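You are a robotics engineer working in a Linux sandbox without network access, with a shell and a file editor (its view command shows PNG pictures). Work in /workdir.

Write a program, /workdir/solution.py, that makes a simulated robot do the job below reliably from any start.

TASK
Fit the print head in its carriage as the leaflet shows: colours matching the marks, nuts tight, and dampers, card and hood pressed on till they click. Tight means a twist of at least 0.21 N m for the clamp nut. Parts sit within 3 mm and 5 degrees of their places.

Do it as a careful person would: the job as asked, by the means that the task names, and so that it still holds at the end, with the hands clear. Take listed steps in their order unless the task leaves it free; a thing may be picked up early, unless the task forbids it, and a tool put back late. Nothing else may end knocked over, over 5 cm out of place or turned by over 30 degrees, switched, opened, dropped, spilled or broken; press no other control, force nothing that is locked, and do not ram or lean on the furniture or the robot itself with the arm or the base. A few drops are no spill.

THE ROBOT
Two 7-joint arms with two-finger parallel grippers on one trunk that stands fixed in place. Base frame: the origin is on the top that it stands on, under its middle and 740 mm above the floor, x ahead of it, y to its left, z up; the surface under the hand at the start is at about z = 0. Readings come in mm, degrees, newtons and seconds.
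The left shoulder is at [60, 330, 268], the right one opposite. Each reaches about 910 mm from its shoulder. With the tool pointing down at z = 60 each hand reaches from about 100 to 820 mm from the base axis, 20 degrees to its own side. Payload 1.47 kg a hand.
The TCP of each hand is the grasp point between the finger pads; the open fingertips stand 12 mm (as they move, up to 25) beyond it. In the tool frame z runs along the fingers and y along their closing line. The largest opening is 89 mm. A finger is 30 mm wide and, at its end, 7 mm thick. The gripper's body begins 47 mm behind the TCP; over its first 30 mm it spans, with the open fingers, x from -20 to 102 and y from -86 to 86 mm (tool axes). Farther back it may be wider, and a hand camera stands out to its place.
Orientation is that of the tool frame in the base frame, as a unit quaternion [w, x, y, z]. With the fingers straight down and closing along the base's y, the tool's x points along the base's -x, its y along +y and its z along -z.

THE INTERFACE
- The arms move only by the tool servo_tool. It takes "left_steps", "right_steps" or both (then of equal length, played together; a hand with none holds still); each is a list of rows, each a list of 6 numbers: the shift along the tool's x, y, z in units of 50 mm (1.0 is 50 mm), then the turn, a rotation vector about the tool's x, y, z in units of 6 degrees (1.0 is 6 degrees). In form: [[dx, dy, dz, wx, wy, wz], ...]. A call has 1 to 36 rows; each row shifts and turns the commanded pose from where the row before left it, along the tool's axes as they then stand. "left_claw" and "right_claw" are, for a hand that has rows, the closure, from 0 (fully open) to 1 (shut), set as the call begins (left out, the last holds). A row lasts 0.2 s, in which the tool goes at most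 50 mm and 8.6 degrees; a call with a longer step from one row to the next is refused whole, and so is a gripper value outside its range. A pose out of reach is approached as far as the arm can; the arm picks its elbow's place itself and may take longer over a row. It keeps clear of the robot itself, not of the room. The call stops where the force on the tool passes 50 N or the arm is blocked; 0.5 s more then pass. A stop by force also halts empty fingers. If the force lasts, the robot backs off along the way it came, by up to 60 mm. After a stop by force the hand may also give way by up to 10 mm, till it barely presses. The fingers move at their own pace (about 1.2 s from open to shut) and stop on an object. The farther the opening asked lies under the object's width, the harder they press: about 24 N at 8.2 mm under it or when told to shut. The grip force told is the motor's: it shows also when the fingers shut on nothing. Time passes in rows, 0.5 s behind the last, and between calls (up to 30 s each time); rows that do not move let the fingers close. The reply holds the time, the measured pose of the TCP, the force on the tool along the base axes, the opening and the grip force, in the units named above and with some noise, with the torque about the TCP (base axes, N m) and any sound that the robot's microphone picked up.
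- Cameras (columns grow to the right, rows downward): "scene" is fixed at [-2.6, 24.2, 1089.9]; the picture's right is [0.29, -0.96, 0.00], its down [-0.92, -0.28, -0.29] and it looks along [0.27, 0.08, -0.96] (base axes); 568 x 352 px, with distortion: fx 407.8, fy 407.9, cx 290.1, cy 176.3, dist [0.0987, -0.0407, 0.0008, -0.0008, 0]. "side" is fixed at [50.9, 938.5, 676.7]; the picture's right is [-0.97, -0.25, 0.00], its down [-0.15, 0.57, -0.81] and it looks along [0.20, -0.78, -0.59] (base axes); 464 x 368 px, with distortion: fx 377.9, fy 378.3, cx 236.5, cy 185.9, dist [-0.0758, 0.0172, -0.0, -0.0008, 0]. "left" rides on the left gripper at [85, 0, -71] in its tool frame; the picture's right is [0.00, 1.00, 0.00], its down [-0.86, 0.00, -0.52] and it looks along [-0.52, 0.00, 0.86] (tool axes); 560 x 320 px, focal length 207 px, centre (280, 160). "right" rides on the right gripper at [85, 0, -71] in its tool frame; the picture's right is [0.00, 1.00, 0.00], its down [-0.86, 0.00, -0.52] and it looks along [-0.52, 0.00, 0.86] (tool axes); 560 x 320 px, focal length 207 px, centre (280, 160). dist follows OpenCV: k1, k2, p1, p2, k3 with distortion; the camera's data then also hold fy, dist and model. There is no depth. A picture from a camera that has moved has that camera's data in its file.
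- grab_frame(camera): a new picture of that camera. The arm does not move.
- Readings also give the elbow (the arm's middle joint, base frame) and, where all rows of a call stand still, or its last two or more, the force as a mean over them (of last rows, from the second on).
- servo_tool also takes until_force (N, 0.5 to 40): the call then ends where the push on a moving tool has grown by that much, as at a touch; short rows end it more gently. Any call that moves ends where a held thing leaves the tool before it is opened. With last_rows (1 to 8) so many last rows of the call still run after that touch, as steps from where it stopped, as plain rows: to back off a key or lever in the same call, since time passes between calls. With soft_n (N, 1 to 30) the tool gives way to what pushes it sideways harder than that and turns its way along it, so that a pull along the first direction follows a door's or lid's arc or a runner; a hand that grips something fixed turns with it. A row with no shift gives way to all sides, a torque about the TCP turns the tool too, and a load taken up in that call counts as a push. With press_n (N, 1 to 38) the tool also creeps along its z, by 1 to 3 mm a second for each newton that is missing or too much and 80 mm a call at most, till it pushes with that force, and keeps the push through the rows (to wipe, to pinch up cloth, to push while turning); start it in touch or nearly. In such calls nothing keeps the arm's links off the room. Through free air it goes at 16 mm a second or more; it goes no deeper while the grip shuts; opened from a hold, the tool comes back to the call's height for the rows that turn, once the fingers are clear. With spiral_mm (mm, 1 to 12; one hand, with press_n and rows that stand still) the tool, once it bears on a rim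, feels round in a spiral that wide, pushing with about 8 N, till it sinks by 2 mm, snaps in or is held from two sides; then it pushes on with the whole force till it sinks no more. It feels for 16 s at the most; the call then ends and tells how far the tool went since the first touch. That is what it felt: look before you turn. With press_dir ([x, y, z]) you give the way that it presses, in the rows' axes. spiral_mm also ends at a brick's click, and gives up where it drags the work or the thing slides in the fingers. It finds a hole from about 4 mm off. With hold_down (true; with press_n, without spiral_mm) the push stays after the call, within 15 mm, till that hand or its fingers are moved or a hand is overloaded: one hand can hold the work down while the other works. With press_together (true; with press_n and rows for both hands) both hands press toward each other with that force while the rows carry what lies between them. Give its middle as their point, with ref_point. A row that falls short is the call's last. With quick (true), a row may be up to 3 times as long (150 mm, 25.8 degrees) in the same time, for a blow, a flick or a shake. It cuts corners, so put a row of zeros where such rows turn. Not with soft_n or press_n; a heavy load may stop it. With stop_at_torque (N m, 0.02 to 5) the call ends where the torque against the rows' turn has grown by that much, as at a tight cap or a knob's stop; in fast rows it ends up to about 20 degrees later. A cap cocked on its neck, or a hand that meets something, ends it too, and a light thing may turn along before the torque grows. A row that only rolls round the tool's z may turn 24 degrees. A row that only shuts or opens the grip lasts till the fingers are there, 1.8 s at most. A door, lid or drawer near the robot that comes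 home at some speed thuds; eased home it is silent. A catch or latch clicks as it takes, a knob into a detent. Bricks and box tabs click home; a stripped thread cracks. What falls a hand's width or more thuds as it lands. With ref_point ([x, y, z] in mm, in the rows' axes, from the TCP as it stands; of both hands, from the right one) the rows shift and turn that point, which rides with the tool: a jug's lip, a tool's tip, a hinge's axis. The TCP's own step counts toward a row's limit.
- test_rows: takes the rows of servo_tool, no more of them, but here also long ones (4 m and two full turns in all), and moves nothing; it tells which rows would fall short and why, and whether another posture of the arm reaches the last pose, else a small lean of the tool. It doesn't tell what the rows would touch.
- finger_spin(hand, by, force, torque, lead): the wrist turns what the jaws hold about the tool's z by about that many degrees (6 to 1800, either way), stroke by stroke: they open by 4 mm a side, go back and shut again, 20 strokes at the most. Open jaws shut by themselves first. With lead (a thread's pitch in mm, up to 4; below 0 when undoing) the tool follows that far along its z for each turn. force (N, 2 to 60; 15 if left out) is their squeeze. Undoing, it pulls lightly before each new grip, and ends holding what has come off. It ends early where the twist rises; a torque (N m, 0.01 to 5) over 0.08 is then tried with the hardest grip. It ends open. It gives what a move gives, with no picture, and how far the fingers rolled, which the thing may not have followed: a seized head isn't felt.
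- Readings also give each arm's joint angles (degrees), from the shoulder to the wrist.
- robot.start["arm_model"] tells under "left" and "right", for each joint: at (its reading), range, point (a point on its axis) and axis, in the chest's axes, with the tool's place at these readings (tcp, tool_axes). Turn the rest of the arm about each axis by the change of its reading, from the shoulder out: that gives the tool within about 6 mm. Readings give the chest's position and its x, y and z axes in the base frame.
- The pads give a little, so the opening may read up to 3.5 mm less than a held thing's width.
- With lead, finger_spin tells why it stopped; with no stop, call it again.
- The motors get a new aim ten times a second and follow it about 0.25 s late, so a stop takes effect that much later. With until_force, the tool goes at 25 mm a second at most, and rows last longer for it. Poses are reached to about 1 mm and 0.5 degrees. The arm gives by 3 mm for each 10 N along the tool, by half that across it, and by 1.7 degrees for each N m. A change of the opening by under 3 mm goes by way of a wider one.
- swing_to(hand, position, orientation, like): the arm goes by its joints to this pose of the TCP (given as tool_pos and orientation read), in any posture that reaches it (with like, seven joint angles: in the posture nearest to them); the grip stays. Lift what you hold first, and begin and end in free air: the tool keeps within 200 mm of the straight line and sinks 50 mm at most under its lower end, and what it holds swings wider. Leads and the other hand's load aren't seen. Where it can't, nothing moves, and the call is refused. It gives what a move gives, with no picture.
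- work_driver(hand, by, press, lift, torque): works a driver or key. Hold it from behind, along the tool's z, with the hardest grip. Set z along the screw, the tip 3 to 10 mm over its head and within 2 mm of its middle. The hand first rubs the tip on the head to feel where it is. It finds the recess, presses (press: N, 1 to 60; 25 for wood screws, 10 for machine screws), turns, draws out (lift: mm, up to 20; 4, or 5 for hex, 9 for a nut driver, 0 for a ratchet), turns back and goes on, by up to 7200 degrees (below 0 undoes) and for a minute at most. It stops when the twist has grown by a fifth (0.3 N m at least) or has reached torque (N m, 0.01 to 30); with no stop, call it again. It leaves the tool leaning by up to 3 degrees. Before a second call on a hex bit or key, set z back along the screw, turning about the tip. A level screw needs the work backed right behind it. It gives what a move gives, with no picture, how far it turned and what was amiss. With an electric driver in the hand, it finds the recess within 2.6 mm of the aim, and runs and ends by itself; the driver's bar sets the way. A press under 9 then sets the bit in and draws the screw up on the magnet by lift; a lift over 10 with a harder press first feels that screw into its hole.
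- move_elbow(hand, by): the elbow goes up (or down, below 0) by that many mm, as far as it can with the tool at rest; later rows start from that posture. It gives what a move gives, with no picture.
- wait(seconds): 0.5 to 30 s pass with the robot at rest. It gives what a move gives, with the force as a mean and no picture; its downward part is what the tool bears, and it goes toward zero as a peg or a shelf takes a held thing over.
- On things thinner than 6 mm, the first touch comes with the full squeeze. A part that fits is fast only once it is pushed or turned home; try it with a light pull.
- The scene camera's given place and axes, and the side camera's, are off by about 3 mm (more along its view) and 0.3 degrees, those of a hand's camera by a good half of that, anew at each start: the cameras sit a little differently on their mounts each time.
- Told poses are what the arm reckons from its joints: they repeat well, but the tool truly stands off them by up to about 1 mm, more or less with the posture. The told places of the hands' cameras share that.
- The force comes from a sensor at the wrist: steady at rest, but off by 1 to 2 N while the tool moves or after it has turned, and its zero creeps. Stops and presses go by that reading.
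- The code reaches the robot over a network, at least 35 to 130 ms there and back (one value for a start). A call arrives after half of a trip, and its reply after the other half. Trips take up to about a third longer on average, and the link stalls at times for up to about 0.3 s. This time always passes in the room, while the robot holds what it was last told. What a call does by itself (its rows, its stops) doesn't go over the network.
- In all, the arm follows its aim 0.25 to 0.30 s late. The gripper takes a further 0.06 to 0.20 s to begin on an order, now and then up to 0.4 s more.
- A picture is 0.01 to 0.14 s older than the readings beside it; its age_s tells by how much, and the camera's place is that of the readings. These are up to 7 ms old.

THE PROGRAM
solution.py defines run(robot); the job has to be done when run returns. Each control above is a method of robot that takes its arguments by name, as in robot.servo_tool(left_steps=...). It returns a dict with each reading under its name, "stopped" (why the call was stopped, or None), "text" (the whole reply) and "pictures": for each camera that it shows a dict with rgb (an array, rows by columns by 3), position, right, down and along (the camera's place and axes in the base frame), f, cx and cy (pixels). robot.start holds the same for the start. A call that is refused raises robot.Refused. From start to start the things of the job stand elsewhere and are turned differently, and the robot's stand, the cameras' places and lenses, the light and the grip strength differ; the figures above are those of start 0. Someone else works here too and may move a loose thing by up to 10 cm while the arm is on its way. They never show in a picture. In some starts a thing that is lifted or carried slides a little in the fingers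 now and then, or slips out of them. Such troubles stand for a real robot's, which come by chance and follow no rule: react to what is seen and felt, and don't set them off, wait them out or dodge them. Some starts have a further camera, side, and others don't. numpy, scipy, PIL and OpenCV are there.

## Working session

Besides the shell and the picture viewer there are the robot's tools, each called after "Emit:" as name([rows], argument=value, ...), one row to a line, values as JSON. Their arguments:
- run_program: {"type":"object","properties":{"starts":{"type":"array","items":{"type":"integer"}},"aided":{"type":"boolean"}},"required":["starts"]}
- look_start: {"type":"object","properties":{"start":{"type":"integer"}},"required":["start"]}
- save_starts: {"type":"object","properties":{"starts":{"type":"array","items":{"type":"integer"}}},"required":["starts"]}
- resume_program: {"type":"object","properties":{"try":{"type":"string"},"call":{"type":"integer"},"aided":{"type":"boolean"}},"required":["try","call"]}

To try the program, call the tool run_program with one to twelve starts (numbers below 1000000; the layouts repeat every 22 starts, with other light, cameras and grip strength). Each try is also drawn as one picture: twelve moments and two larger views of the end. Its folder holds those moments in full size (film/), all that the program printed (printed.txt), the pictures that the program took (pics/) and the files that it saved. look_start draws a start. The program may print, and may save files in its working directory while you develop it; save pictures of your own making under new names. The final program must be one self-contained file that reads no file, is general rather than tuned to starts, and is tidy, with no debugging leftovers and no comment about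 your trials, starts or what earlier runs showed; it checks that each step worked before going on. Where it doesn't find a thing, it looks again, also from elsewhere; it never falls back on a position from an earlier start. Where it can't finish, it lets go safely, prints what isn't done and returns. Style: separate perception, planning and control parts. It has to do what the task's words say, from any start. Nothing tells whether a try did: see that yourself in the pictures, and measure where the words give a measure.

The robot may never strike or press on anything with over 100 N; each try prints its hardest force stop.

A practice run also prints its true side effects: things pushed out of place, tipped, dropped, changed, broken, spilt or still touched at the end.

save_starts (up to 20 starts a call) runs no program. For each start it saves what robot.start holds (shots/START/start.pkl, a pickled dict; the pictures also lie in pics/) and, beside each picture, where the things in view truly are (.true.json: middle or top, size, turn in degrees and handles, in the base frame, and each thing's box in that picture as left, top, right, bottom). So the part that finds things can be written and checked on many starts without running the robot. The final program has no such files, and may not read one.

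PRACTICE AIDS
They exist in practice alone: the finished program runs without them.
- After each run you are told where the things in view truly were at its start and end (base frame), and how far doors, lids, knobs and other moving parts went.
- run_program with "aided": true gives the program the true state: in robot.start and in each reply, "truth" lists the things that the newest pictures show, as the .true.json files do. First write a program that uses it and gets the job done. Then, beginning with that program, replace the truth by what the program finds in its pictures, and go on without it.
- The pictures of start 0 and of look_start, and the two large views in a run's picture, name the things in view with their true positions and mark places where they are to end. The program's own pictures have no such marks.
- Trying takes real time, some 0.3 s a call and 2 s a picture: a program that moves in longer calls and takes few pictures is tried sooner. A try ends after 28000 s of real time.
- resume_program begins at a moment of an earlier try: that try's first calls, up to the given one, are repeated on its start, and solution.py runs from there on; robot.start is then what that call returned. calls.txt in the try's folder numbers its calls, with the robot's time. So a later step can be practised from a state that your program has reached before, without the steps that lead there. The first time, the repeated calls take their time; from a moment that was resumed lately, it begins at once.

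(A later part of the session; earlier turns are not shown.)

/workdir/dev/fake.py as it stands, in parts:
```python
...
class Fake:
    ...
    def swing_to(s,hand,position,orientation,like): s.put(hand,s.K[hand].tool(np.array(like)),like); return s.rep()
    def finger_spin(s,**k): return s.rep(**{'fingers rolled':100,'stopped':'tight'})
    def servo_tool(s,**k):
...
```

```bash
cd /workdir && export OMP_NUM_THREADS=1 OPENBLAS_NUM_THREADS=1 && sed -n 1,16p dev/fake.py; sed -i "s/'stopped':'tight'/'stopped':'tight','text':'rose to the torque'/" dev/fake.py; time python3 dev/fake.py 4 | tail -5
```

```text
# smoke test: kinematic fake robot that renders crude pictures from the program's own models
exec(open('/workdir/dev/t3.py').read().split("if __name__")[0]); load_src('99'); exec(open('/workdir/dev/trace.py').read())
class Fake:
    class Refused(Exception): pass
    def __init__(s,k):
        s.start=start(k); s.rd={a:b for a,b in s.start.items() if a!='pictures'}; s.sc,_=mock(k); s.K=linkages(s.start); s.T={h:toolpose(s.rd,h) for h in s.K}; s.held={}
        b=s.sc.things['leaflet']; s.sc.things['leaflet']=Body(SHAPES['leaflet'],b.pose)
    def rep(s,**k): return {**s.rd,'stopped':None,'text':'click',**k}
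    def put(s,h,T,like=None):
        s.T[h]=T; s.rd[h+'_tool_pos']=place_of(T).tolist(); s.rd[h+'_orientation']=np.roll(Rotation.from_matrix(T[:3,:3]).as_quat(),1).tolist()
        if like is None: ps,_=s.K[h].postures(T); like=ps[np.argmin(effort(ps,s.rd[h+'_joint angles']))]
        s.rd[h+'_joint angles']=list(like)
        if h in s.held: n,p=s.held[h]; s.sc.things[n]=Body(s.sc.things[n].shape,T@p)
    def wait(s,**k): return s.rep()
    def test_rows(s,**k): return {'text':'every row'}
    def swing_to(s,hand,position,orientation,like): s.put(hand,s.K[hand].tool(np.array(like)),like); return s.rep()
Trying again: the black is not fast.
Trying again: the black is not fast.
Trying again: the black is not fast.
Stopped: the black could not be fitted. Not done: black, cyan, magenta, yellow, white, card, hood.
[[0.0, 0.0, 0.0], [0.0, 0.0, 0.0], [170.0, -6.0, 0.0], [170.1, -6.0, 0.0], [0.1, 5.0, 0.1], [174.4, -40.0, 6.0], [235.7, -40.0, 15.0], [129.1, -40.0, 34.0], [171.5, -40.0, 79.0], [309.3, -16.0, 25.0], [289.9, -48.0, 79.0]] 85.807751356
real	1m26.702s
user	1m24.758s
sys	0m1.130s
```

```bash
cd /workdir && sed -i "s/'text':'click',/'text':'click','heard':'snap',/" dev/fake.py
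```

```text
(no output)
```

Emit:
run_program(starts=[50,52,55,57,58,59,61,63,64,49,45,65])

```text
start 50: the program ran to its end; ended at 996 s after 456 calls; force stops 0; side effects: none; picture: runs/013_start50/film.png
truly, at the start (base frame, mm): print head middle [282.0, 357.0, 17.0], turned 53.0 degrees; clamp frame middle [543.0, 387.0, 7.0], turned -130.0 degrees; clamp nut middle [396.0, 105.0, 10.0], turned 93.0 degrees; clamp nut middle [137.0, 212.0, 10.0], turned 69.0 degrees; black damper middle [270.0, -150.0, 20.0], turned -123.0 degrees; cyan damper middle [183.0, -83.0, 20.0], turned -96.0 degrees; magenta damper middle [59.0, -149.0, 20.0], turned -61.0 degrees; yellow damper middle [211.0, 284.0, 20.0], turned 14.0 degrees; white damper middle [328.0, 20.0, 20.0], turned 154.0 degrees; driver card middle [258.0, -20.0, 23.0], turned -152.0 degrees; damper hood middle [653.0, 318.0, 19.0], turned 53.0 degrees; print head leaflet middle [521.0, 13.0, 133.0], turned -131.0 degrees
truly, at the end (base frame, mm): print head middle [326.0, 198.0, 33.0], turned -135.0 degrees; clamp frame middle [325.0, 198.0, 47.0], turned -135.0 degrees; clamp nut middle [265.0, 138.0, 58.0], turned -36.0 degrees; clamp nut middle [385.0, 258.0, 58.0], turned 121.0 degrees; black damper middle [357.0, 229.0, 60.0], turned -135.0 degrees; cyan damper middle [341.0, 213.0, 60.0], turned -135.0 degrees; magenta damper middle [326.0, 198.0, 60.0], turned -135.0 degrees; yellow damper middle [310.0, 182.0, 60.0], turned -135.0 degrees; white damper middle [295.0, 167.0, 60.0], turned -136.0 degrees; driver card middle [367.0, 157.0, 39.0], turned -135.0 degrees; damper hood middle [325.0, 198.0, 67.0], turned 45.0 degrees; peg board middle [148.0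, -14.0, 8.0], turned -135.0 degrees; print head leaflet middle [521.0, 13.0, 133.0], turned -131.0 degrees
audit True 0
Trying again: the hood is not where it was.
All parts are fitted.
heard snap|snap|snap|snap|snap|snap|snap
mishaps 1 real 1188 cpu 82

start 52: the simulator could not run this start; take another

start 55: the program ran to its end; ended at 1149 s after 516 calls; force stops 0; side effects: none; picture: runs/013_start55/film.png
truly, at the start (base frame, mm): print head middle [365.0, 289.0, 17.0], turned -12.0 degrees; clamp frame middle [173.0, 217.0, 7.0], turned 93.0 degrees; clamp nut middle [405.0, 17.0, 10.0], turned 127.0 degrees; clamp nut middle [379.0, -33.0, 10.0], turned -135.0 degrees; black damper middle [217.0, -117.0, 20.0], turned 40.0 degrees; cyan damper middle [169.0, 25.0, 20.0], turned -126.0 degrees; magenta damper middle [351.0, -82.0, 20.0], turned 154.0 degrees; yellow damper middle [95.0, 123.0, 20.0], turned -23.0 degrees; white damper middle [108.0, -2.0, 20.0], turned -142.0 degrees; driver card middle [-53.0, -118.0, 23.0], turned 116.0 degrees; damper hood middle [556.0, 198.0, 19.0], turned 61.0 degrees; print head leaflet middle [502.0, -133.0, 133.0], turned -139.0 degrees; peg board middle [149.0, -85.0, 8.0], turned -135.0 degrees
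truly, at the end (base frame, mm): print head middle [326.0, 128.0, 33.0], turned -135.0 degrees; clamp frame middle [326.0, 128.0, 47.0], turned 45.0 degrees; clamp nut middle [265.0, 67.0, 58.0], turned 55.0 degrees; clamp nut middle [385.0, 187.0, 58.0], turned 107.0 degrees; black damper middle [357.0, 159.0, 60.0], turned 45.0 degrees; cyan damper middle [341.0, 143.0, 60.0], turned -135.0 degrees; magenta damper middle [326.0, 128.0, 60.0], turned -135.0 degrees; yellow damper middle [310.0, 112.0, 60.0], turned 45.0 degrees; white damper middle [294.0, 97.0, 60.0], turned -135.0 degrees; driver card middle [366.0, 86.0, 39.0], turned -135.0 degrees; damper hood middle [326.0, 128.0, 67.0], turned 45.0 degrees; print head leaflet middle [502.0, -133.0, 133.0], turned -139.0 degrees; peg board middle [149.0, -85.0, 8.0], turned -135.0 degrees
Trying again: swing_to was refused: it found no way there; nothing moved.
Trying again: the nut 1 is not fast.
Trying again: swing_to was refused: it found no way there; nothing moved.
audit True 0
All parts are fitted.
heard snap|snap|snap|snap|snap|snap|snap
mishaps 4 real 1324 cpu 115

start 57: the program ran to its end; ended at 1129 s after 540 calls; force stops 0; side effects: none; picture: runs/013_start57/film.png
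truly, at the start (base frame, mm): print head middle [239.0, 389.0, 17.0], turned -78.0 degrees; clamp frame middle [604.0, 436.0, 7.0], turned 50.0 degrees; clamp nut middle [493.0, 183.0, 10.0], turned 107.0 degrees; clamp nut middle [176.0, 284.0, 10.0], turned -112.0 degrees; black damper middle [315.0, -4.0, 20.0], turned 153.0 degrees; cyan damper middle [313.0, 290.0, 9.0], turned 135.0 degrees; magenta damper middle [130.0, 194.0, 20.0], turned 126.0 degrees; yellow damper middle [273.0, 52.0, 10.0], turned 45.0 degrees; white damper middle [282.0, -69.0, 20.0], turned -131.0 degrees; driver card middle [41.0, 119.0, 23.0], turned 27.0 degrees; damper hood middle [422.0, 510.0, 19.0], turned -137.0 degrees; print head leaflet middle [544.0, -9.0, 133.0], turned -138.0 degrees; peg board middle [148.0, -14.0, 8.0], turned -135.0 degrees
truly, at the end (base frame, mm): print head middle [326.0, 198.0, 33.0], turned -135.0 degrees; clamp frame middle [325.0, 197.0, 47.0], turned 45.0 degrees; clamp nut middle [385.0, 258.0, 58.0], turned 56.0 degrees; clamp nut middle [265.0, 138.0, 58.0], turned -118.0 degrees; black damper middle [357.0, 229.0, 60.0], turned 45.0 degrees; cyan damper middle [341.0, 214.0, 60.0], turned -135.0 degrees; magenta damper middle [326.0, 198.0, 60.0], turned -135.0 degrees; yellow damper middle [310.0, 183.0, 60.0], turned 45.0 degrees; white damper middle [295.0, 167.0, 60.0], turned -134.0 degrees; driver card middle [366.0, 157.0, 39.0], turned 45.0 degrees; damper hood middle [325.0, 197.0, 67.0], turned -135.0 degrees; print head leaflet middle [544.0, -9.0, 133.0], turned -138.0 degrees; peg board middle [148.0, -14.0, 8.0], turned -135.0 degrees
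Trying again: swing_to was refused: it found no way there; nothing moved.
audit True 0
All parts are fitted.
heard snap|snap|snap|snap|snap|snap|snap
mishaps 1 real 1274 cpu 94

start 58: the program ran to its end; ended at 933 s after 366 calls; force stops 0; side effects: none; picture: runs/013_start58/film.png
truly, at the start (base frame, mm): print head middle [469.0, 483.0, 17.0], turned 70.0 degrees; clamp frame middle [312.0, 428.0, 7.0], turned -64.0 degrees; clamp nut middle [183.0, -92.0, 10.0], turned -1.0 degrees; clamp nut middle [112.0, 240.0, 10.0], turned -117.0 degrees; black damper middle [315.0, 11.0, 20.0], turned -80.0 degrees; cyan damper middle [170.0, 145.0, 20.0], turned -178.0 degrees; magenta damper middle [105.0, 103.0, 20.0], turned 145.0 degrees; yellow damper middle [115.0, 45.0, 20.0], turned -48.0 degrees; white damper middle [184.0, 251.0, 20.0], turned 40.0 degrees; driver card middle [247.0, 257.0, 23.0], turned -166.0 degrees; damper hood middle [637.0, 280.0, 19.0], turned 128.0 degrees; print head leaflet middle [497.0, -66.0, 133.0], turned -139.0 degrees; peg board middle [148.0, -14.0, 8.0], turned -135.0 degrees
truly, at the end (base frame, mm): print head middle [325.0, 198.0, 33.0], turned -135.0 degrees; clamp frame middle [326.0, 198.0, 47.0], turned -135.0 degrees; clamp nut middle [265.0, 138.0, 58.0], turned 7.0 degrees; clamp nut middle [385.0, 258.0, 58.0], turned 102.0 degrees; black damper middle [356.0, 229.0, 60.0], turned -135.0 degrees; cyan damper middle [341.0, 214.0, 60.0], turned -135.0 degrees; magenta damper middle [105.0, 103.0, 20.0], turned 145.0 degrees; yellow damper middle [115.0, 45.0, 20.0], turned -48.0 degrees; white damper middle [184.0, 251.0, 20.0], turned 40.0 degrees; driver card middle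 [247.0, 257.0, 23.0], turned -166.0 degrees; damper hood middle [637.0, 280.0, 19.0], turned 128.0 degrees; print head leaflet middle [497.0, -66.0, 133.0], turned -139.0 degrees; peg board middle [148.0, -14.0, 8.0], turned -135.0 degrees
Trying again: swing_to was refused: it found no way there; nothing moved.
Trying again: swing_to was refused: it found no way there; nothing moved.
Trying again: there is no free way.
Trying again: there is no free way.
Trying again: there is no free way.
Trying again: there is no free way.
Trying again: there is no free way.
Stopped: the magenta could not be fitted. Not done: magenta, yellow, white, card, hood.
heard snap|snap
mishaps 7 real 1125 cpu 140

start 59: the program ran to its end; ended at 1133 s after 514 calls; force stops 0; side effects: none; picture: runs/013_start59/film.png
truly, at the start (base frame, mm): print head middle [335.0, 423.0, 17.0], turned -108.0 degrees; clamp frame middle [484.0, 374.0, 7.0], turned -115.0 degrees; clamp nut middle [469.0, 108.0, 10.0], turned 150.0 degrees; clamp nut middle [176.0, 327.0, 10.0], turned -106.0 degrees; black damper middle [393.0, 59.0, 20.0], turned -116.0 degrees; cyan damper middle [292.0, -39.0, 20.0], turned 173.0 degrees; magenta damper middle [180.0, 113.0, 20.0], turned -18.0 degrees; yellow damper middle [242.0, 255.0, 20.0], turned -118.0 degrees; white damper middle [15.0, -117.0, 20.0], turned -151.0 degrees; driver card middle [48.0, -193.0, 23.0], turned -168.0 degrees; damper hood middle [689.0, 193.0, 19.0], turned -155.0 degrees; print head leaflet middle [510.0, -60.0, 133.0], turned -137.0 degrees; peg board middle [148.0, -14.0, 8.0], turned -135.0 degrees
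truly, at the end (base frame, mm): print head middle [326.0, 198.0, 33.0], turned -135.0 degrees; clamp frame middle [325.0, 198.0, 47.0], turned -135.0 degrees; clamp nut middle [265.0, 138.0, 58.0], turned 31.0 degrees; clamp nut middle [385.0, 258.0, 58.0], turned -169.0 degrees; black damper middle [357.0, 230.0, 60.0], turned -135.0 degrees; cyan damper middle [341.0, 214.0, 60.0], turned -135.0 degrees; magenta damper middle [326.0, 198.0, 60.0], turned 45.0 degrees; yellow damper middle [310.0, 183.0, 60.0], turned -135.0 degrees; white damper middle [294.0, 167.0, 60.0], turned -135.0 degrees; driver card middle [366.0, 157.0, 39.0], turned 46.0 degrees; damper hood middle [325.0, 198.0, 67.0], turned -135.0 degrees; print head leaflet middle [510.0, -60.0, 133.0], turned -137.0 degrees; peg board middle [148.0, -14.0, 8.0], turned -135.0 degrees
Trying again: swing_to was refused: it found no way there; nothing moved.
audit True 0
All parts are fitted.
heard snap|pop|snap|snap|snap|snap|snap|snap|snap
mishaps 1 real 1327 cpu 114

start 61: the program ran to its end; ended at 689 s after 247 calls; force stops 0; side effects: none; picture: runs/013_start61/film.png
truly, at the start (base frame, mm): print head middle [332.0, 413.0, 17.0], turned -125.0 degrees; clamp frame middle [515.0, 365.0, 7.0], turned -139.0 degrees; clamp nut middle [178.0, -154.0, 10.0], turned -133.0 degrees; clamp nut middle [238.0, -76.0, 10.0], turned -138.0 degrees; black damper middle [170.0, 271.0, 20.0], turned 159.0 degrees; cyan damper middle [504.0, 189.0, 20.0], turned -58.0 degrees; magenta damper middle [189.0, 44.0, 30.0], turned 171.0 degrees; yellow damper middle [306.0, 305.0, 20.0], turned 125.0 degrees; white damper middle [468.0, 164.0, 20.0], turned -149.0 degrees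; driver card middle [31.0, 140.0, 23.0], turned -105.0 degrees; damper hood middle [610.0, 246.0, 19.0], turned 112.0 degrees; print head leaflet middle [503.0, -45.0, 133.0], turned -130.0 degrees; peg board middle [115.0, -31.0, 8.0], turned -129.0 degrees
truly, at the end (base frame, mm): print head middle [325.0, 198.0, 33.0], turned -135.0 degrees; clamp frame middle [325.0, 197.0, 47.0], turned -135.0 degrees; clamp nut middle [265.0, 138.0, 58.0], turned -151.0 degrees; clamp nut middle [385.0, 258.0, 58.0], turned -123.0 degrees; black damper middle [170.0, 271.0, 20.0], turned 159.0 degrees; cyan damper middle [504.0, 189.0, 20.0], turned -58.0 degrees; magenta damper middle [189.0, 44.0, 30.0], turned 171.0 degrees; yellow damper middle [306.0, 305.0, 20.0], turned 125.0 degrees; white damper middle [468.0, 164.0, 20.0], turned -149.0 degrees; driver card middle [31.0, 140.0, 23.0], turned -105.0 degrees; damper hood middle [610.0, 246.0, 19.0], turned 112.0 degrees; print head leaflet middle [503.0, -45.0, 133.0], turned -130.0 degrees; peg board middle [115.0, -31.0, 8.0], turned -129.0 degrees
Trying again: swing_to was refused: it found no way there; nothing moved.
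Trying again: swing_to was refused: it found no way there; nothing moved.
Trying again: swing_to was refused: it found no way there; nothing moved.
Trying again: swing_to was refused: it found no way there; nothing moved.
Trying again: swing_to was refused: it found no way there; nothing moved.
Stopped: the black could not be fitted. Not done: black, cyan, magenta, yellow, white, card, hood.
heard 
mishaps 5 real 828 cpu 56

start 63: the program ran to its end; ended at 1091 s after 488 calls; force stops 0; side effects: none; picture: runs/013_start63/film.png
truly, at the start (base frame, mm): print head middle [294.0, 433.0, 17.0], turned -73.0 degrees; clamp frame middle [578.0, 390.0, 7.0], turned 18.0 degrees; clamp nut middle [106.0, 220.0, 10.0], turned -20.0 degrees; clamp nut middle [227.0, 306.0, 10.0], turned 5.0 degrees; black damper middle [270.0, -59.0, 20.0], turned 12.0 degrees; cyan damper middle [303.0, 19.0, 20.0], turned -53.0 degrees; magenta damper middle [147.0, -95.0, 20.0], turned -70.0 degrees; yellow damper middle [409.0, 97.0, 20.0], turned -61.0 degrees; white damper middle [181.0, 161.0, 20.0], turned -41.0 degrees; driver card middle [193.0, -125.0, 23.0], turned 39.0 degrees; damper hood middle [679.0, 170.0, 19.0], turned -8.0 degrees; print head leaflet middle [469.0, -74.0, 133.0], turned -135.0 degrees; peg board middle [148.0, -14.0, 8.0], turned -135.0 degrees
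truly, at the end (base frame, mm): print head middle [326.0, 198.0, 33.0], turned -135.0 degrees; clamp frame middle [325.0, 198.0, 47.0], turned 45.0 degrees; clamp nut middle [385.0, 258.0, 58.0], turned 48.0 degrees; clamp nut middle [265.0, 138.0, 58.0], turned -101.0 degrees; black damper middle [357.0, 229.0, 60.0], turned 45.0 degrees; cyan damper middle [341.0, 214.0, 60.0], turned 45.0 degrees; magenta damper middle [326.0, 198.0, 60.0], turned -135.0 degrees; yellow damper middle [310.0, 183.0, 60.0], turned -135.0 degrees; white damper middle [294.0, 167.0, 60.0], turned 45.0 degrees; driver card middle [366.0, 157.0, 39.0], turned 45.0 degrees; damper hood middle [325.0, 198.0, 67.0], turned 45.0 degrees; print head leaflet middle [469.0, -74.0, 133.0], turned -135.0 degrees; peg board middle [148.0, -14.0, 8.0], turned -135.0 degrees
Trying again: the fingers missed the nut 2.
Trying again: the white is not where it was.
Trying again: there is no free way.
Trying again: there is no free way.
audit True 0
All parts are fitted.
heard snap|snap|snap|snap|snap|snap|snap|pop|snap
mishaps 4 real 1243 cpu 105

start 64: the program ran to its end; ended at 109 s after 46 calls; force stops 0; side effects: none; picture: runs/013_start64/film.png
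truly, at the start (base frame, mm): print head middle [98.0, -199.0, 17.0], turned 106.0 degrees; clamp frame middle [191.0, 168.0, 7.0], turned 116.0 degrees; clamp nut middle [351.0, -300.0, 10.0], turned -21.0 degrees; clamp nut middle [587.0, -504.0, 10.0], turned 117.0 degrees; black damper middle [529.0, -123.0, 20.0], turned 153.0 degrees; cyan damper middle [271.0, -222.0, 20.0], turned -18.0 degrees; magenta damper middle [459.0, -100.0, 20.0], turned 92.0 degrees; yellow damper middle [765.0, -304.0, 20.0], turned -70.0 degrees; white damper middle [585.0, -222.0, 20.0], turned 166.0 degrees; driver card middle [299.0, -400.0, 23.0], turned -50.0 degrees; damper hood middle [169.0, -69.0, 19.0], turned 7.0 degrees; print head leaflet middle [592.0, 57.0, 133.0], turned -44.0 degrees; peg board middle [580.0, -346.0, 8.0], turned -45.0 degrees
truly, at the end (base frame, mm): print head middle [98.0, -199.0, 17.0], turned 106.0 degrees; clamp frame middle [191.0, 168.0, 7.0], turned 116.0 degrees; clamp nut middle [351.0, -300.0, 10.0], turned -21.0 degrees; clamp nut middle [587.0, -504.0, 10.0], turned 117.0 degrees; black damper middle [529.0, -123.0, 20.0], turned 153.0 degrees; cyan damper middle [271.0, -222.0, 20.0], turned -18.0 degrees; magenta damper middle [459.0, -100.0, 20.0], turned 92.0 degrees; yellow damper middle [765.0, -304.0, 20.0], turned -70.0 degrees; white damper middle [585.0, -222.0, 20.0], turned 166.0 degrees; driver card middle [299.0, -400.0, 23.0], turned -50.0 degrees; damper hood middle [169.0, -69.0, 19.0], turned 7.0 degrees
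Trying again: there is no free way.
Trying again: there is no free way.
Trying again: there is no free way.
Trying again: there is no free way.
Trying again: there is no free way.
Stopped: the head could not be fitted. Not done: head, frame, nut 1, nut 2, black, cyan, magenta, yellow, white, card, hood.
heard 
mishaps 5 real 205 cpu 53

start 49: the program ran to its end; ended at 1046 s after 464 calls; force stops 0; side effects: none; picture: runs/013_start49/film.png
truly, at the start (base frame, mm): print head middle [107.0, -50.0, 17.0], turned 54.0 degrees; clamp frame middle [251.0, 42.0, 7.0], turned -56.0 degrees; clamp nut middle [296.0, -321.0, 10.0], turned 135.0 degrees; clamp nut middle [605.0, -229.0, 10.0], turned 102.0 degrees; black damper middle [353.0, -294.0, 20.0], turned 46.0 degrees; cyan damper middle [516.0, -164.0, 20.0], turned 62.0 degrees; magenta damper middle [710.0, -301.0, 20.0], turned 30.0 degrees; yellow damper middle [570.0, -177.0, 20.0], turned 170.0 degrees; white damper middle [365.0, -418.0, 20.0], turned 138.0 degrees; driver card middle [272.0, -257.0, 23.0], turned -115.0 degrees; damper hood middle [183.0, -236.0, 19.0], turned -151.0 degrees; print head leaflet middle [676.0, -56.0, 133.0], turned -45.0 degrees; peg board middle [580.0, -346.0, 8.0], turned -45.0 degrees
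truly, at the end (base frame, mm): print head middle [368.0, -169.0, 33.0], turned -45.0 degrees; clamp frame middle [368.0, -169.0, 47.0], turned -45.0 degrees; clamp nut middle [428.0, -230.0, 58.0], turned 139.0 degrees; clamp nut middle [308.0, -109.0, 58.0], turned 95.0 degrees; black damper middle [337.0, -138.0, 60.0], turned 135.0 degrees; cyan damper middle [353.0, -154.0, 60.0], turned 134.0 degrees; magenta damper middle [368.0, -169.0, 60.0], turned 135.0 degrees; yellow damper middle [384.0, -185.0, 60.0], turned 135.0 degrees; white damper middle [399.0, -200.0, 60.0], turned 135.0 degrees; driver card middle [409.0, -128.0, 39.0], turned -45.0 degrees; damper hood middle [368.0, -169.0, 67.0], turned 135.0 degrees; peg board middle [580.0, -346.0, 8.0], turned -45.0 degrees
Trying again: the white is crooked in the fingers.
audit True 0
All parts are fitted.
heard snap|snap|snap|snap|snap|snap|snap
mishaps 1 real 1228 cpu 84

start 45: the program ran to its end; ended at 933 s after 417 calls; force stops 0; side effects: none; picture: runs/013_start45/film.png
truly, at the start (base frame, mm): print head middle [134.0, -159.0, 17.0], turned -104.0 degrees; clamp frame middle [173.0, 62.0, 7.0], turned -143.0 degrees; clamp nut middle [684.0, -495.0, 10.0], turned 96.0 degrees; clamp nut middle [271.0, -216.0, 10.0], turned 125.0 degrees; black damper middle [461.0, -93.0, 20.0], turned 167.0 degrees; cyan damper middle [419.0, -409.0, 20.0], turned -72.0 degrees; magenta damper middle [533.0, -419.0, 7.0], turned 32.0 degrees; yellow damper middle [568.0, -183.0, 20.0], turned -150.0 degrees; white damper middle [606.0, -290.0, 20.0], turned 41.0 degrees; driver card middle [570.0, -505.0, 23.0], turned -32.0 degrees; damper hood middle [250.0, -19.0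, 19.0], turned -155.0 degrees; print head leaflet middle [633.0, -16.0, 133.0], turned -42.0 degrees; peg board middle [571.0, -363.0, 8.0], turned -48.0 degrees
truly, at the end (base frame, mm): print head middle [368.0, -169.0, 33.0], turned -45.0 degrees; clamp frame middle [368.0, -170.0, 47.0], turned 135.0 degrees; clamp nut middle [428.0, -230.0, 58.0], turned 128.0 degrees; clamp nut middle [308.0, -109.0, 58.0], turned 144.0 degrees; black damper middle [337.0, -138.0, 60.0], turned -45.0 degrees; cyan damper middle [353.0, -154.0, 60.0], turned -45.0 degrees; magenta damper middle [368.0, -169.0, 60.0], turned 135.0 degrees; yellow damper middle [384.0, -185.0, 60.0], turned -45.0 degrees; white damper middle [399.0, -200.0, 60.0], turned 135.0 degrees; driver card middle [409.0, -128.0, 39.0], turned -45.0 degrees; damper hood middle [250.0, -19.0, 19.0], turned -155.0 degrees
Trying again: the fingers missed the nut 1.
audit True 0
EXC TypeError('cannot unpack non-iterable int object')
heard snap|snap|snap|snap|snap|snap
mishaps 2 real 1073 cpu 74

start 65: the program ran to its end; ended at 952 s after 402 calls; force stops 0; side effects: none; picture: runs/013_start65/film.png
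truly, at the start (base frame, mm): print head middle [180.0, -84.0, 17.0], turned 107.0 degrees; clamp frame middle [138.0, 136.0, 7.0], turned 1.0 degrees; clamp nut middle [553.0, -164.0, 10.0], turned -125.0 degrees; clamp nut middle [434.0, -425.0, 10.0], turned 108.0 degrees; black damper middle [273.0, -333.0, 20.0], turned -7.0 degrees; cyan damper middle [631.0, -283.0, 20.0], turned 168.0 degrees; magenta damper middle [650.0, -320.0, 20.0], turned 143.0 degrees; yellow damper middle [486.0, -114.0, 20.0], turned -130.0 degrees; white damper middle [610.0, -482.0, 20.0], turned 8.0 degrees; driver card middle [511.0, -371.0, 23.0], turned 132.0 degrees; damper hood middle [247.0, -254.0, 19.0], turned 33.0 degrees; print head leaflet middle [649.0, -61.0, 133.0], turned -42.0 degrees; peg board middle [580.0, -346.0, 8.0], turned -45.0 degrees
truly, at the end (base frame, mm): print head middle [368.0, -170.0, 33.0], turned -45.0 degrees; clamp frame middle [368.0, -169.0, 47.0], turned -45.0 degrees; clamp nut middle [428.0, -230.0, 58.0], turned -67.0 degrees; clamp nut middle [308.0, -109.0, 58.0], turned 112.0 degrees; black damper middle [337.0, -138.0, 60.0], turned -45.0 degrees; cyan damper middle [353.0, -154.0, 60.0], turned -45.0 degrees; magenta damper middle [368.0, -170.0, 60.0], turned 134.0 degrees; yellow damper middle [384.0, -185.0, 60.0], turned -45.0 degrees; white damper middle [400.0, -201.0, 60.0], turned 135.0 degrees; driver card middle [409.0, -128.0, 39.0], turned 135.0 degrees; damper hood middle [368.0, -169.0, 67.0], turned -45.0 degrees
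audit True 0
All parts are fitted.
heard snap|snap|snap|snap|snap|snap|snap
mishaps 0 real 1068 cpu 71
```

```bash
cd /workdir; tail -32 runs/013_start45/trace.txt | cut -c1-220; echo ------; tail -42 runs/013_start64/trace.txt | cut -c1-220
```

```text
    return _adv(s,name)
  File "solution.py", line 2159, in w
    try: r=fn(*a,**k)
           ~~^^^^^^^^
  File "solution.py", line 2089, in advance
    self.locate(name)
    ~~~~~~~~~~~^^^^^^
  File "solution.py", line 2159, in w
    try: r=fn(*a,**k)
           ~~^^^^^^^^
  File "solution.py", line 2082, in locate
    if self.eyes.review(name, self.look(place, 200, 2)):
       ~~~~~~~~~~~~~~~~^^^^^^^^^^^^^^^^^^^^^^^^^^^^^^^^
  File "solution.py", line 1106, in review
    self.find_missing(views)
    ~~~~~~~~~~~~~~~~~^^^^^^^
  File "solution.py", line 1076, in find_missing
    finding = self._find(name, evidence)
  File "solution.py", line 1070, in _find
    return find_anywhere(evidence, kind, places + Z * SHAPES[kind].middle[2], self.scene.bodies(name),
                         [place for each, place in self.phantoms if each == kind])
  File "solution.py", line 2159, in w
    try: r=fn(*a,**k)
           ~~^^^^^^^^
  File "solution.py", line 934, in find_anywhere
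    for place in likely_places(evidence, places, paints, KINDS[kind].width, 5 + len(not_at)):
                 ~~~~~~~~~~~~~^^^^^^^^^^^^^^^^^^^^^^^^^^^^^^^^^^^^^^^^^^^^^^^^^^^^^^^^^^^^^^
  File "solution.py", line 852, in likely_places
    paint, bench, weight = sum(each.from_above(places, paints) for each in evidence)
    ^^^^^^^^^^^^^^^^^^^^
TypeError: cannot unpack non-iterable int object

------
 = find_anywhere head (98.4,-200.3,16.5)y106.4t0.0 L0.73 S0.63 M0.62 
 = find_anywhere hood (168.5,-69.4,18.9)y7.0t0.0 L0.42 S0.62 M0.55 
 = find_anywhere card (298.9,-400.4,22.8)y-50.6t0.0 L0.68 S0.75 M0.70 
 = find_anywhere nut (351.1,-299.3,9.6)y86.8t0.0 L0.95 S0.67 M0.64 
 = find_anywhere nut (587.5,-503.1,9.7)y37.8t0.0 L0.74 S0.74 M0.69 
 = find_anywhere cyan (270.6,-222.7,19.9)y161.4t0.0 L0.65 S0.79 M0.72 
 = find_anywhere magenta (459.6,-99.7,19.9)y-89.1t0.0 L0.60 S0.81 M0.73 
 = find_anywhere yellow (766.4,-303.7,19.9)y-73.0t0.0 L0.72 S0.65 M0.63 
 = find_anywhere black (529.4,-122.9,19.9)y153.3t0.0 L0.54 S0.86 M0.74 
 = find_anywhere white (586.3,-221.7,19.9)y-13.5t0.0 L0.07 S0.75 M0.34 
> advance head
 > locate head
  #37 swing l  t64 p(114.8,-190.6,116.5) F(-0.1,-0.4,-0.5) op88.8 q(78,18,7,114,-2,49,116)
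  #39 pic left
  #40 swing l  t70 p(184.9,-78.2,347.7) F(-0.1,-0.4,-0.2) op88.8 q(69,-10,4,108,1,82,-32)
  #41 swing l  t72 p(140.8,-218.9,107.0) F(-0.4,-0.5,0.0) op88.8 q(72,30,1,99,26,63,-32)
  #43 pic left
  = judged  (168.7,-69.0,19.0)y7.1t0.3 L0.51 S0.85 M0.72 
  = judged  (168.7,-69.0,18.9)y7.2t0.0 L0.51 S0.85 M0.72 
  = examine hood (168.7,-69.0,18.9)y7.2t0.0 L0.51 S0.85 M0.72 
  = judged  (97.7,-199.5,15.8)y106.5t0.2 L0.84 S0.66 M0.64 
  = judged  (98.0,-199.5,16.5)y106.5t0.0 L0.84 S0.64 M0.63 
  = examine head (98.0,-199.5,16.5)y106.5t0.0 L0.84 S0.64 M0.63 
 = next_move head plan[head left c7.1 lean0/0 g(5.0,0.0,36.6) op60/56] 
 > take 
  !! travel there is no free way
 > put_back 
> advance head
 > locate head
  !! travel there is no free way
> advance head
 > locate head
  !! travel there is no free way
> advance head
 > locate head
  !! travel there is no free way
> advance head
 > locate head
  !! travel there is no free way
#44 swing l  t105 p(125.2,118.8,314.2) F(0.3,-0.1,-0.3) op88.8 q(71,-52,1,143,1,89,-33)
#45 swing l  t107 p(-109.6,188.1,484.4) F(-0.1,0.1,0.2) op88.8 q(135,-39,2,106,2,112,-34)
#46 swing l  t109 p(-109.6,187.6,314.4) F(0.0,-0.6,0.5) op88.8 q(136,-52,2,143,2,89,-34)
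```

```bash
cd /workdir && cat src/14_robot.py dev/refusals.py dev/lib.py dev/replay.py; tail -48 runs/013_start61/trace.txt | cut -c1-200
```

```text
# The arms, from the shoulder out: the way to each joint from the one before, and its axis.
JOINTS = (((0, 0, 0), Z), ((0, 0, 0), Y), ((0, 0, 293), Z), ((52.5, 0, 0), Y),
          ((-77.5, 0, 342.5), Z), ((0, 0, 0), Y), ((-76, 0, 246.8), Z))
# Shoulder and elbow angles that hold the hand high, from well out to close in.
FOLDS = ((-10, 108), (-35, 132), (-52, 143), (-68, 152))
WIDEST = 88.9
CAMERA_PLACE, CAMERA_AIM = np.array([85.0, 0, -71]), unit(np.array([-0.52, 0, 0.86]))


def casing(*spans):
    return Shape([Solid(span[0:6:2], span[1:6:2], "any", span[6]) for span in spans])


ARM_FOOT = casing((-64, 64, -64, 64, -268, -235, 2), (-58, 58, -58, 58, -235, -175, 2),
                  (-50, 50, -50, 50, -175, -100, 2), (-100, -40, -30, 30, -260, -205, None))
ARM_LINKS = (
    casing((-47, 47, -47, 47, -110, 0, 2), (-50, 50, -62, 52, -50, 50, 1)),
    casing((-49, 49, -118, -60, -49, 49, 1), (-46, 46, -116, -60, 0, 115, None), (-44, 44, -85, 44, 75, 185, None)),
    casing((-44, 44, -44, 44, -110, -40, 2), (-30, 95, -44, 62, -70, 42, None)),
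    casing((-85, 44, 52, 108, -44, 100, None), (-119, -30, -42, 90, 55, 175, None)),
    casing((-42, 42, -42, 42, -175, -100, 2), (-36, 36, 0, 85, -130, -60, None), (-38, 38, 40, 92, -70, 38, None)),
    casing((-40, 40, -44, 44, -40, 40, 1), (-116, -10, -41, 41, -40, 62, None)))
POLE = (
    Body(Shape([rod(104, 0, 80, "any"), block(196, 60, 72, 118, "any", x=-16)]), np.eye(4)),
    Body(Shape([rod(40, 0, 700, "any"), block(130, 130, 680, 830, "any", x=25)]), shift(z=100) @ turn(Y * -14.6)))


def fingertip(opening):
    """How far the fingertips stand beyond the TCP."""
    return np.sqrt(55 ** 2 - ((opening - 17.9) / 2) ** 2) - 30


@functools.lru_cache(maxsize=None)
def fingers_shape(opening):
    tip = fingertip(opening)
    return Shape([block(width, thickness, tip - top, tip - bottom, "any", y=side * (opening + thickness) / 2)
                  for width, thickness, bottom, top in ((30, 7, 0, 12), (31, 13, 12, 38), (31, 28, 38, 57))
                  for side in (-1, 1)])


@functools.lru_cache(maxsize=None)
def palm_shape(opening):
    tip = fingertip(opening)
    return Shape([
        block(30, min(opening + 100, 174), tip - 95, tip - 57, "any"), block(56, 106, -85, -45, "any"),
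        block(76, 106, -186, -85, "any"), block(26, 50, -122, -81, "any", x=-47),
        block(36, 28, -102, -65, "any", x=93), block(44, 10, -130, -88, "any", x=58)])


def hand_bodies(tool, opening):
    return [Body(fingers_shape(round(opening)), tool), Body(palm_shape(round(opening)), tool)]


class Linkage:
    """The kinematics of one arm."""

    def __init__(self, model, chest):
        self.shoulder = np.add(model["point"][0], chest)
        self.signs = np.array([round(model["axis"][0][2]) if axis is Z else 1 for _, axis in JOINTS])
        self.limits = np.array(model["range"], float).T

    def frames(self, posture):
        """The frames of the six links and that of the tool."""
        frames = [shift(*self.shoulder)]
        for (way, axis), angle in zip(JOINTS, self.signs * posture + [0, 0, 0, 0, 0, 0, 180]):
            step = turn(axis * angle)
            step[:3, 3] = way
            frames.append(frames[-1] @ step)
        return frames[1:]

    def tool(self, posture):
        return self.frames(posture)[-1]

    def heading(self, posture):
        return min(max(heading_of(place_of(self.frames(posture)[4]) - self.shoulder), -170), 170)

    def drawn_up(self, heading, fold, roll):
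        return np.array([self.signs[0] * heading, fold[0], 0, fold[1], 0, 180 - sum(fold), roll], float)

    def bodies(self, posture, opening):
        """Foot, six links, fingers and palm. The right arm is the mirror image of the left."""
        frames, mirror = self.frames(posture), np.diag([1.0, -self.signs[0], 1, 1])
        links = [Body(link, frame @ mirror) for link, frame in zip(ARM_LINKS, frames)]
        return [Body(ARM_FOOT, shift(*self.shoulder)), *links, *hand_bodies(frames[-1], opening)]

    def postures(self, tool):
        """The postures that give this tool pose, the easiest first, and how awkward each is."""
        def turns(axis, angles):
            return Rotation.from_rotvec(np.outer(angles, axis)).as_matrix()

        upper, fore = np.add(JOINTS[2][0], JOINTS[3][0]), np.array(JOINTS[4][0])
        roll = np.tile(np.radians(np.arange(-172, 173, 4.0)), 2)
        branch = np.repeat([1, -1], len(roll) // 2)
        axes = tool[:3, :3] @ turns(Z, np.pi - roll)
        wrist = place_of(tool) - self.shoulder - axes @ JOINTS[6][0]
        stretch = ((wrist ** 2).sum(1) - upper @ upper - fore @ fore) / (2 * norm(upper) * norm(fore))
        elbow = np.arccos(np.clip(stretch, -1, 1)) + math.radians(angle_between(upper, fore))
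        seen_by_forearm = turns(Y, -elbow) @ upper + fore
        x, y, z = np.einsum("nij,ni->jn", axes, wrist)
        share = seen_by_forearm[:, 2] / np.hypot(x, z)
        bend = np.arctan2(-x, z) + branch * np.arccos(np.clip(share, -1, 1))
        side = np.sign(seen_by_forearm[:, 0])
        twist = np.arctan2(-y * side, (x * np.cos(bend) + z * np.sin(bend)) * side)
        arm = axes @ turns(Y, -bend) @ turns(Z, -twist) @ turns(Y, -elbow)
        lean = np.where(arm[:, 2, 0] > 0, -1, 1)
        angles = np.column_stack([
            np.arctan2(lean * arm[:, 1, 2], lean * arm[:, 0, 2]), lean * np.arccos(np.clip(arm[:, 2, 2], -1, 1)),
            np.arctan2(lean * arm[:, 2, 1], -lean * arm[:, 2, 0]), elbow, twist, bend, roll])
        postures = wrap(np.degrees(angles) - [0, 0, 0, 90, 0, 0, 0]) + [0, 0, 0, 90, 0, 0, 0]
        postures *= self.signs
        room = np.minimum(postures - self.limits[0], self.limits[1] - postures).min(1)
        awkward = (np.abs(postures[:, 2]) / 60 + 3 * np.abs(arm[:, 2, 1]) + np.abs(postures[:, 4]) / 60
                   + np.maximum(20 - room, 0) / 8 + np.maximum(stretch - 0.85, 0) * 20)
        order = np.flatnonzero((np.abs(stretch) < 0.985) & (np.abs(share) < 1) & (room > 3) & (arm[:, 2, 2] > -0.1))
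        order = order[np.argsort(awkward[order])]
        return postures[order], awkward[order]
exec(open('/workdir/dev/lib.py').read()); load_src('39')
out=[]
for f in sorted(glob.glob('/workdir/runs/'+sys.argv[1]+'/rec.pkl')):
    st,calls=pickle.load(open(f,'rb')); rd=dict(st); K=linkages(st)
    for n,(name,k,r) in enumerate(calls,1):
        if not isinstance(r,str) and r.get('heard') and name not in('servo_tool',): print(f.split('/')[-2],n,name,r['heard'])
        if name=='swing_to':
            h=k['hand']; o='left' if h=='right' else 'right'
            out.append((f.split('/')[-2],n,isinstance(r,str),h,np.array(k['like']),rd[h+'_opening'],np.array(rd[o+'_joint angles']),rd[o+'_opening'],np.array(rd[h+'_joint angles'])))
        if not isinstance(r,str): rd.update({a:b for a,b in r.items() if a!='pictures'})
pickle.dump(out,open('/tmp/sw.pkl','wb'))
rows=[]
for run,n,ref,h,q,op,q2,op2,q0 in out:
    o='left' if h=='right' else 'right'; A=K[h].bodies(q,op); B=K[o].bodies(q2,op2)
    g=Boxes(A[2:]).gap(Boxes(B),120); s=Boxes(A[6:]).gap(Boxes(A[:4]),120); p=Boxes(A[2:]).gap(Boxes(POLE),120)
    if ref or g<60 or s<35 or p<20:
        pr=min((Boxes([a]).gap(Boxes([b]),200),i,j) for i,a in enumerate(A) for j,b in enumerate(B))
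        ps=min((Boxes([a]).gap(Boxes([b]),200),i+6,j) for i,a in enumerate(A[6:]) for j,b in enumerate(A[:4]))
        rows.append((ref,round(g),pr[1:],round(s),ps[1:],round(p),run[4:],n))
seen=set()
for r in sorted(rows):
    if r[:6] not in seen: print(*r)
    seen.add(r[:6])
import pickle,sys,glob,time,json
import numpy as np
np.set_printoptions(precision=2,suppress=True,linewidth=170)
def load_src(upto='99'):
    for f in sorted(glob.glob('/workdir/src/*.py')):
        if f.split('/')[-1][:2]<=upto: exec(compile(open(f).read(),f,'exec'),globals())
def toolpose(rd,h):
    T=np.eye(4);q=rd[h+'_orientation'];T[:3,:3]=Rotation.from_quat([*q[1:],q[0]]).as_matrix();T[:3,3]=rd[h+'_tool_pos'];return T
def grid(ims,cols,name='/workdir/v/m.png'):
    ims=list(ims); H=max(i.shape[0] for i in ims); W=max(i.shape[1] for i in ims)
    ims=[np.pad(i,((0,H-i.shape[0]),(0,W-i.shape[1]),(0,0))) for i in ims]
    while len(ims)%cols: ims.append(ims[0]*0)
    cv2.imwrite(name,np.vstack([np.hstack(ims[i:i+cols]) for i in range(0,len(ims),cols)]))
def bgr(a): return np.ascontiguousarray(np.clip(a,0,255).astype(np.uint8)[:,:,::-1])
def rectify(v,P,ax,ay,xs,ys,sc,step=20,gain=1):
    """image on the plane through P's origin spanned by local axes ax, ay"""
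    gx,gy=np.meshgrid(np.arange(xs[0],xs[1],1/sc),np.arange(ys[0],ys[1],1/sc))
    pts=apply(P,gx[...,None]*np.array(ax)+gy[...,None]*np.array(ay)); px=v.project(pts)
    im=bgr(255*(v.sample(px)/255)**(1/gain)*v.shows(px)[...,None]); ov=im.copy()
    for x in range(-(-xs[0]//step)*step,xs[1],step):
        cv2.line(ov,(int((x-xs[0])*sc),0),(int((x-xs[0])*sc),9999),(255,0,0),1)
    for y in range(-(-ys[0]//step)*step,ys[1],step):
        cv2.line(ov,(0,int((y-ys[0])*sc)),(9999,int((y-ys[0])*sc)),(255,0,0),1)
    im=cv2.addWeighted(im,.75,ov,.25,0)
    for x in range(-(-xs[0]//step)*step,xs[1],step): cv2.putText(im,str(x),(int((x-xs[0])*sc)-10,10),0,.33,(0,0,255),1)
    for y in range(-(-ys[0]//step)*step,ys[1],step): cv2.putText(im,str(y),(0,int((y-ys[0])*sc)+4),0,.33,(0,0,255),1)
    return im
def start(k): return pickle.load(open(f'/workdir/shots/{k}/start.pkl','rb'))
def overlay(v,bodies,sc=1.5,col=(0,0,255)):
    W,H=int(v.size[0]*sc),int(v.size[1]*sc); gx,gy=np.meshgrid(np.arange(W),np.arange(H))
    own=v.expect(bodies,np.c_[(gx.ravel()+.5)/sc-.5,(gy.ravel()+.5)/sc-.5]).owner.reshape(H,W)
    im=cv2.resize(bgr(v.rgb*.85),(W,H),interpolation=cv2.INTER_CUBIC)
    e=(own!=np.roll(own,1,0))|(own!=np.roll(own,1,1)); im[e]=col; return im
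def linkages(s): return {h:Linkage(s['arm_model'][h],s['chest position']) for h in('left','right')}
TN={'print head':'head','clamp frame':'frame','clamp nut':'nut 1','clamp nut2':'nut 2','driver card':'card','damper hood':'hood','print head leaflet':'leaflet','peg board':'peg board'}
def truth_of(k):
    sys.path.insert(0,'/workdir/dev'); from lay import layout
    return {TN.get(n,n.split()[0]):t for n,t in layout(k%22).items()}
def terr(T,n,b):
    c=[t for m,t in T.items() if kind_of(m)==kind_of(n)]
    if not c: return 0,0,0
    t=min(c,key=lambda t:norm(t['centre']-middle_of(b)))
    dy=0 if kind_of(n)=='nut' or t['tilt']>45 else wrap(yaw_of(b.pose)-t['yaw']+(90 if n in INKS and t['size'][0]>t['size'][1] else 0),360 if n=='head' else 180)
    return norm(t['centre']-middle_of(b)),dy,tilt_of(b.pose)-t['tilt']
_K=None
def load_cases(pat): return [c for f in sorted(glob.glob(f'/workdir/runs/{pat}/cases.pkl')) for c in pickle.load(open(f,'rb'))]
def case_views(c):
    global _K; _K=_K or linkages(start(0))
    return [View(r['picture'],r['camera'],c['mounts'][r['camera']],[*POLE,*(b for h,(q,o,T) in r['arms'].items() for b in _K[h].bodies(q,o)[:-2]+hand_bodies(T,o))]) for r in c['views']]
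def case_scene(c):
    s=Scene(); s.things={n:Body(LEAFLET_STAND if n=='leaflet' else SHAPES[kind_of(n)],p) for n,p in c['things'].items()}; s.fitted=set(c['fitted']); s.bench=c['bench']; return s
def case_eyes(c):
    e=Eyes.__new__(Eyes); e.scene=case_scene(c); e.mounts=c['mounts']; e.phantoms=[]; return e
def edge_pic(v,body,others,size=390,half=None):
    l,t,r,b=v.window(body); c=np.array([l+r,t+b])/2; half=half or max(r-l,b-t)/2+6; sc=size/2/half
    M=np.array([[sc,0,size/2-sc*c[0]],[0,sc,size/2-sc*c[1]]]); im=cv2.warpAffine(bgr(v.rgb),M,(size,size),flags=cv2.INTER_CUBIC)
    for o in outlines_of([v],body,others,2):
        for p in o.project(body.pose)[0]: cv2.circle(im,tuple((M@[*p,1]*8).astype(int)),10,(0,255,0),-1,cv2.LINE_AA,3)
    return im
exec(open('/workdir/dev/lib.py').read()); load_src('99'); exec(open('/workdir/dev/trace.py').read())
class Stop(Exception): pass
class Play:
    class Refused(Exception): pass
    def __init__(s,st,calls,upto=10**9): s.start=st; s.calls=calls; s.i=0; s.upto=upto
    def __getattr__(s,name):
        def call(**k):
            if s.i>=min(len(s.calls),s.upto) or s.calls[s.i][0]!=name: raise Stop(s.i,name)
            s.i+=1; r=s.calls[s.i-1][2]
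            if isinstance(r,str): raise s.Refused(r)
            return r
        return call
  #212 swing r  t636 p(187.0,260.6,121.0) F(-0.2,1.6,1.2) op88.9 q(77,32,1,91,-0,57,108)
  #214 pic right
  #215 swing r  t640 p(170.6,211.3,103.0) F(-0.8,0.4,-0.8) op88.9 q(80,15,-1,130,24,11,148)
  #217 pic right
  = judged  (170.2,270.5,20.2)y-20.2t0.5 L0.68 S0.90 M0.79 
  = judged  (170.1,270.6,19.9)y-20.1t0.0 L0.69 S0.89 M0.78 
  = examine black (170.1,270.6,19.9)y-20.1t0.0 L0.69 S0.89 M0.78 
 = next_move black plan[black left c13.9 lean0/0 g(0.0,0.0,41.7) op46/42] [2s]
 > take 
  #218 swing r  t646 p(342.2,-227.7,326.8) F(0.1,1.0,0.6) op88.9 q(18,-35,1,132,1,83,147)
  #219 servo l {'left_claw': 0.48} t646 p(-50.2,138.2,314.4) F(0.6,0.1,1.5) op46.0 
  #220 swing l  t648 p(93.3,177.0,291.8) F(0.4,-0.1,0.7) op46.0 q(79,-68,-0,152,-0,96,-142)
  #221 swing l  t650 p(52.7,13.8,350.2) F(0.2,0.0,0.5) op46.0 q(73,-58,-5,155,41,61,-144)
  #222 swing l  t652 p(228.6,-35.9,362.7) F(-0.4,-0.7,-0.6) op46.0 q(65,-48,-8,159,84,28,-147)
  #223 swing l  t653 p(344.4,116.4,205.7) F(-0.8,-1.0,-1.4) op46.0 q(58,-39,-10,164,119,-6,-140) OFF(60,-38,-12,162,126,-7,-149)
  #224 swing_to REFUSED it found no way there; nothing moved
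  #225 swing l  t655 p(292.1,218.2,127.5) F(-0.4,-0.7,-1.6) op46.0 q(59,-34,-15,166,140,-25,-143)
  #226 swing_to REFUSED it found no way there; nothing moved
  !! travel swing_to was refused: it found no way there; nothing moved
 > put_back 
> advance black
 > locate black
  #227 swing l  t658 p(158.8,-43.4,369.3) F(0.0,-0.3,-0.1) op46.0 q(70,-51,-7,159,70,35,-142)
  #228 swing l  t660 p(84.2,175.4,292.4) F(0.6,-0.1,0.8) op46.0 q(82,-68,-0,152,-0,96,-142)
  #229 swing l  t661 p(-51.4,138.8,314.6) F(0.8,-0.1,1.6) op46.0 q(119,-52,1,143,0,89,-143)
  #230 swing r  t664 p(185.9,261.8,119.4) F(0.0,1.7,1.0) op88.9 q(78,32,1,91,-0,57,108)
  #232 pic right
  #233 swing r  t667 p(170.6,211.6,103.0) F(-0.9,0.6,-0.5) op88.9 q(80,15,-0,130,24,11,147)
  #235 pic right
  = judged  (170.1,270.7,19.9)y-20.2t0.5 L0.68 S0.90 M0.79 
  = judged  (170.1,270.7,19.9)y-20.0t0.0 L0.69 S0.90 M0.78 
  = examine black (170.1,270.7,19.9)y-20.0t0.0 L0.69 S0.90 M0.78 
 = next_move black plan[black left c13.8 lean0/0 g(0.0,0.0,41.7) op46/42] [2s]
 > take 
  #236 swing r  t673 p(342.4,-227.6,326.8) F(0.2,0.9,0.4) op88.9 q(18,-35,1,132,1,83,146)
  #237 servo l {'left_claw': 0.48} t674 p(-50.7,138.7,314.5) F(0.9,0.1,1.4) op46.0 
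  #238 swing l  t675 p(92.5,177.8,292.7) F(-0.1,-0.2,1.0) op46.0 q(79,-68,-1,152,-0,96,-142)
  #239 swing l  t677 p(51.6,14.6,352.6) F(0.2,-0.2,0.6) op46.0 q(74,-58,-5,155,41,61,-144)
  #240 swing l  t679 p(228.6,-35.5,364.0) F(0.0,-0.6,-0.3) op46.0 q(65,-48,-8,159,84,28,-148)
  #241 swing l  t680 p(344.3,116.7,205.6) F(-0.2,-0.9,-1.1) op46.0 q(59,-39,-11,164,119,-7,-141) OFF(60,-38,-13,162,126,-7,-150)
  #242 swing_to REFUSED it found no way there; nothing moved
  #243 swing l  t682 p(291.7,218.7,127.8) F(-0.4,-0.8,-1.4) op46.0 q(60,-35,-15,166,140,-26,-142)
  #244 swing_to REFUSED it found no way there; nothing moved
  !! travel swing_to was refused: it found no way there; nothing moved
 > put_back 
#245 swing l  t685 p(158.5,-42.7,369.7) F(0.2,-0.2,0.5) op46.0 q(70,-51,-7,159,70,36,-142)
#246 swing l  t687 p(84.9,175.1,292.6) F(0.5,-0.1,1.2) op46.0 q(82,-68,-1,152,-0,96,-142)
#247 swing l  t688 p(-50.9,138.6,314.6) F(1.0,0.3,1.4) op46.0 q(119,-52,0,143,0,89,-142)
```

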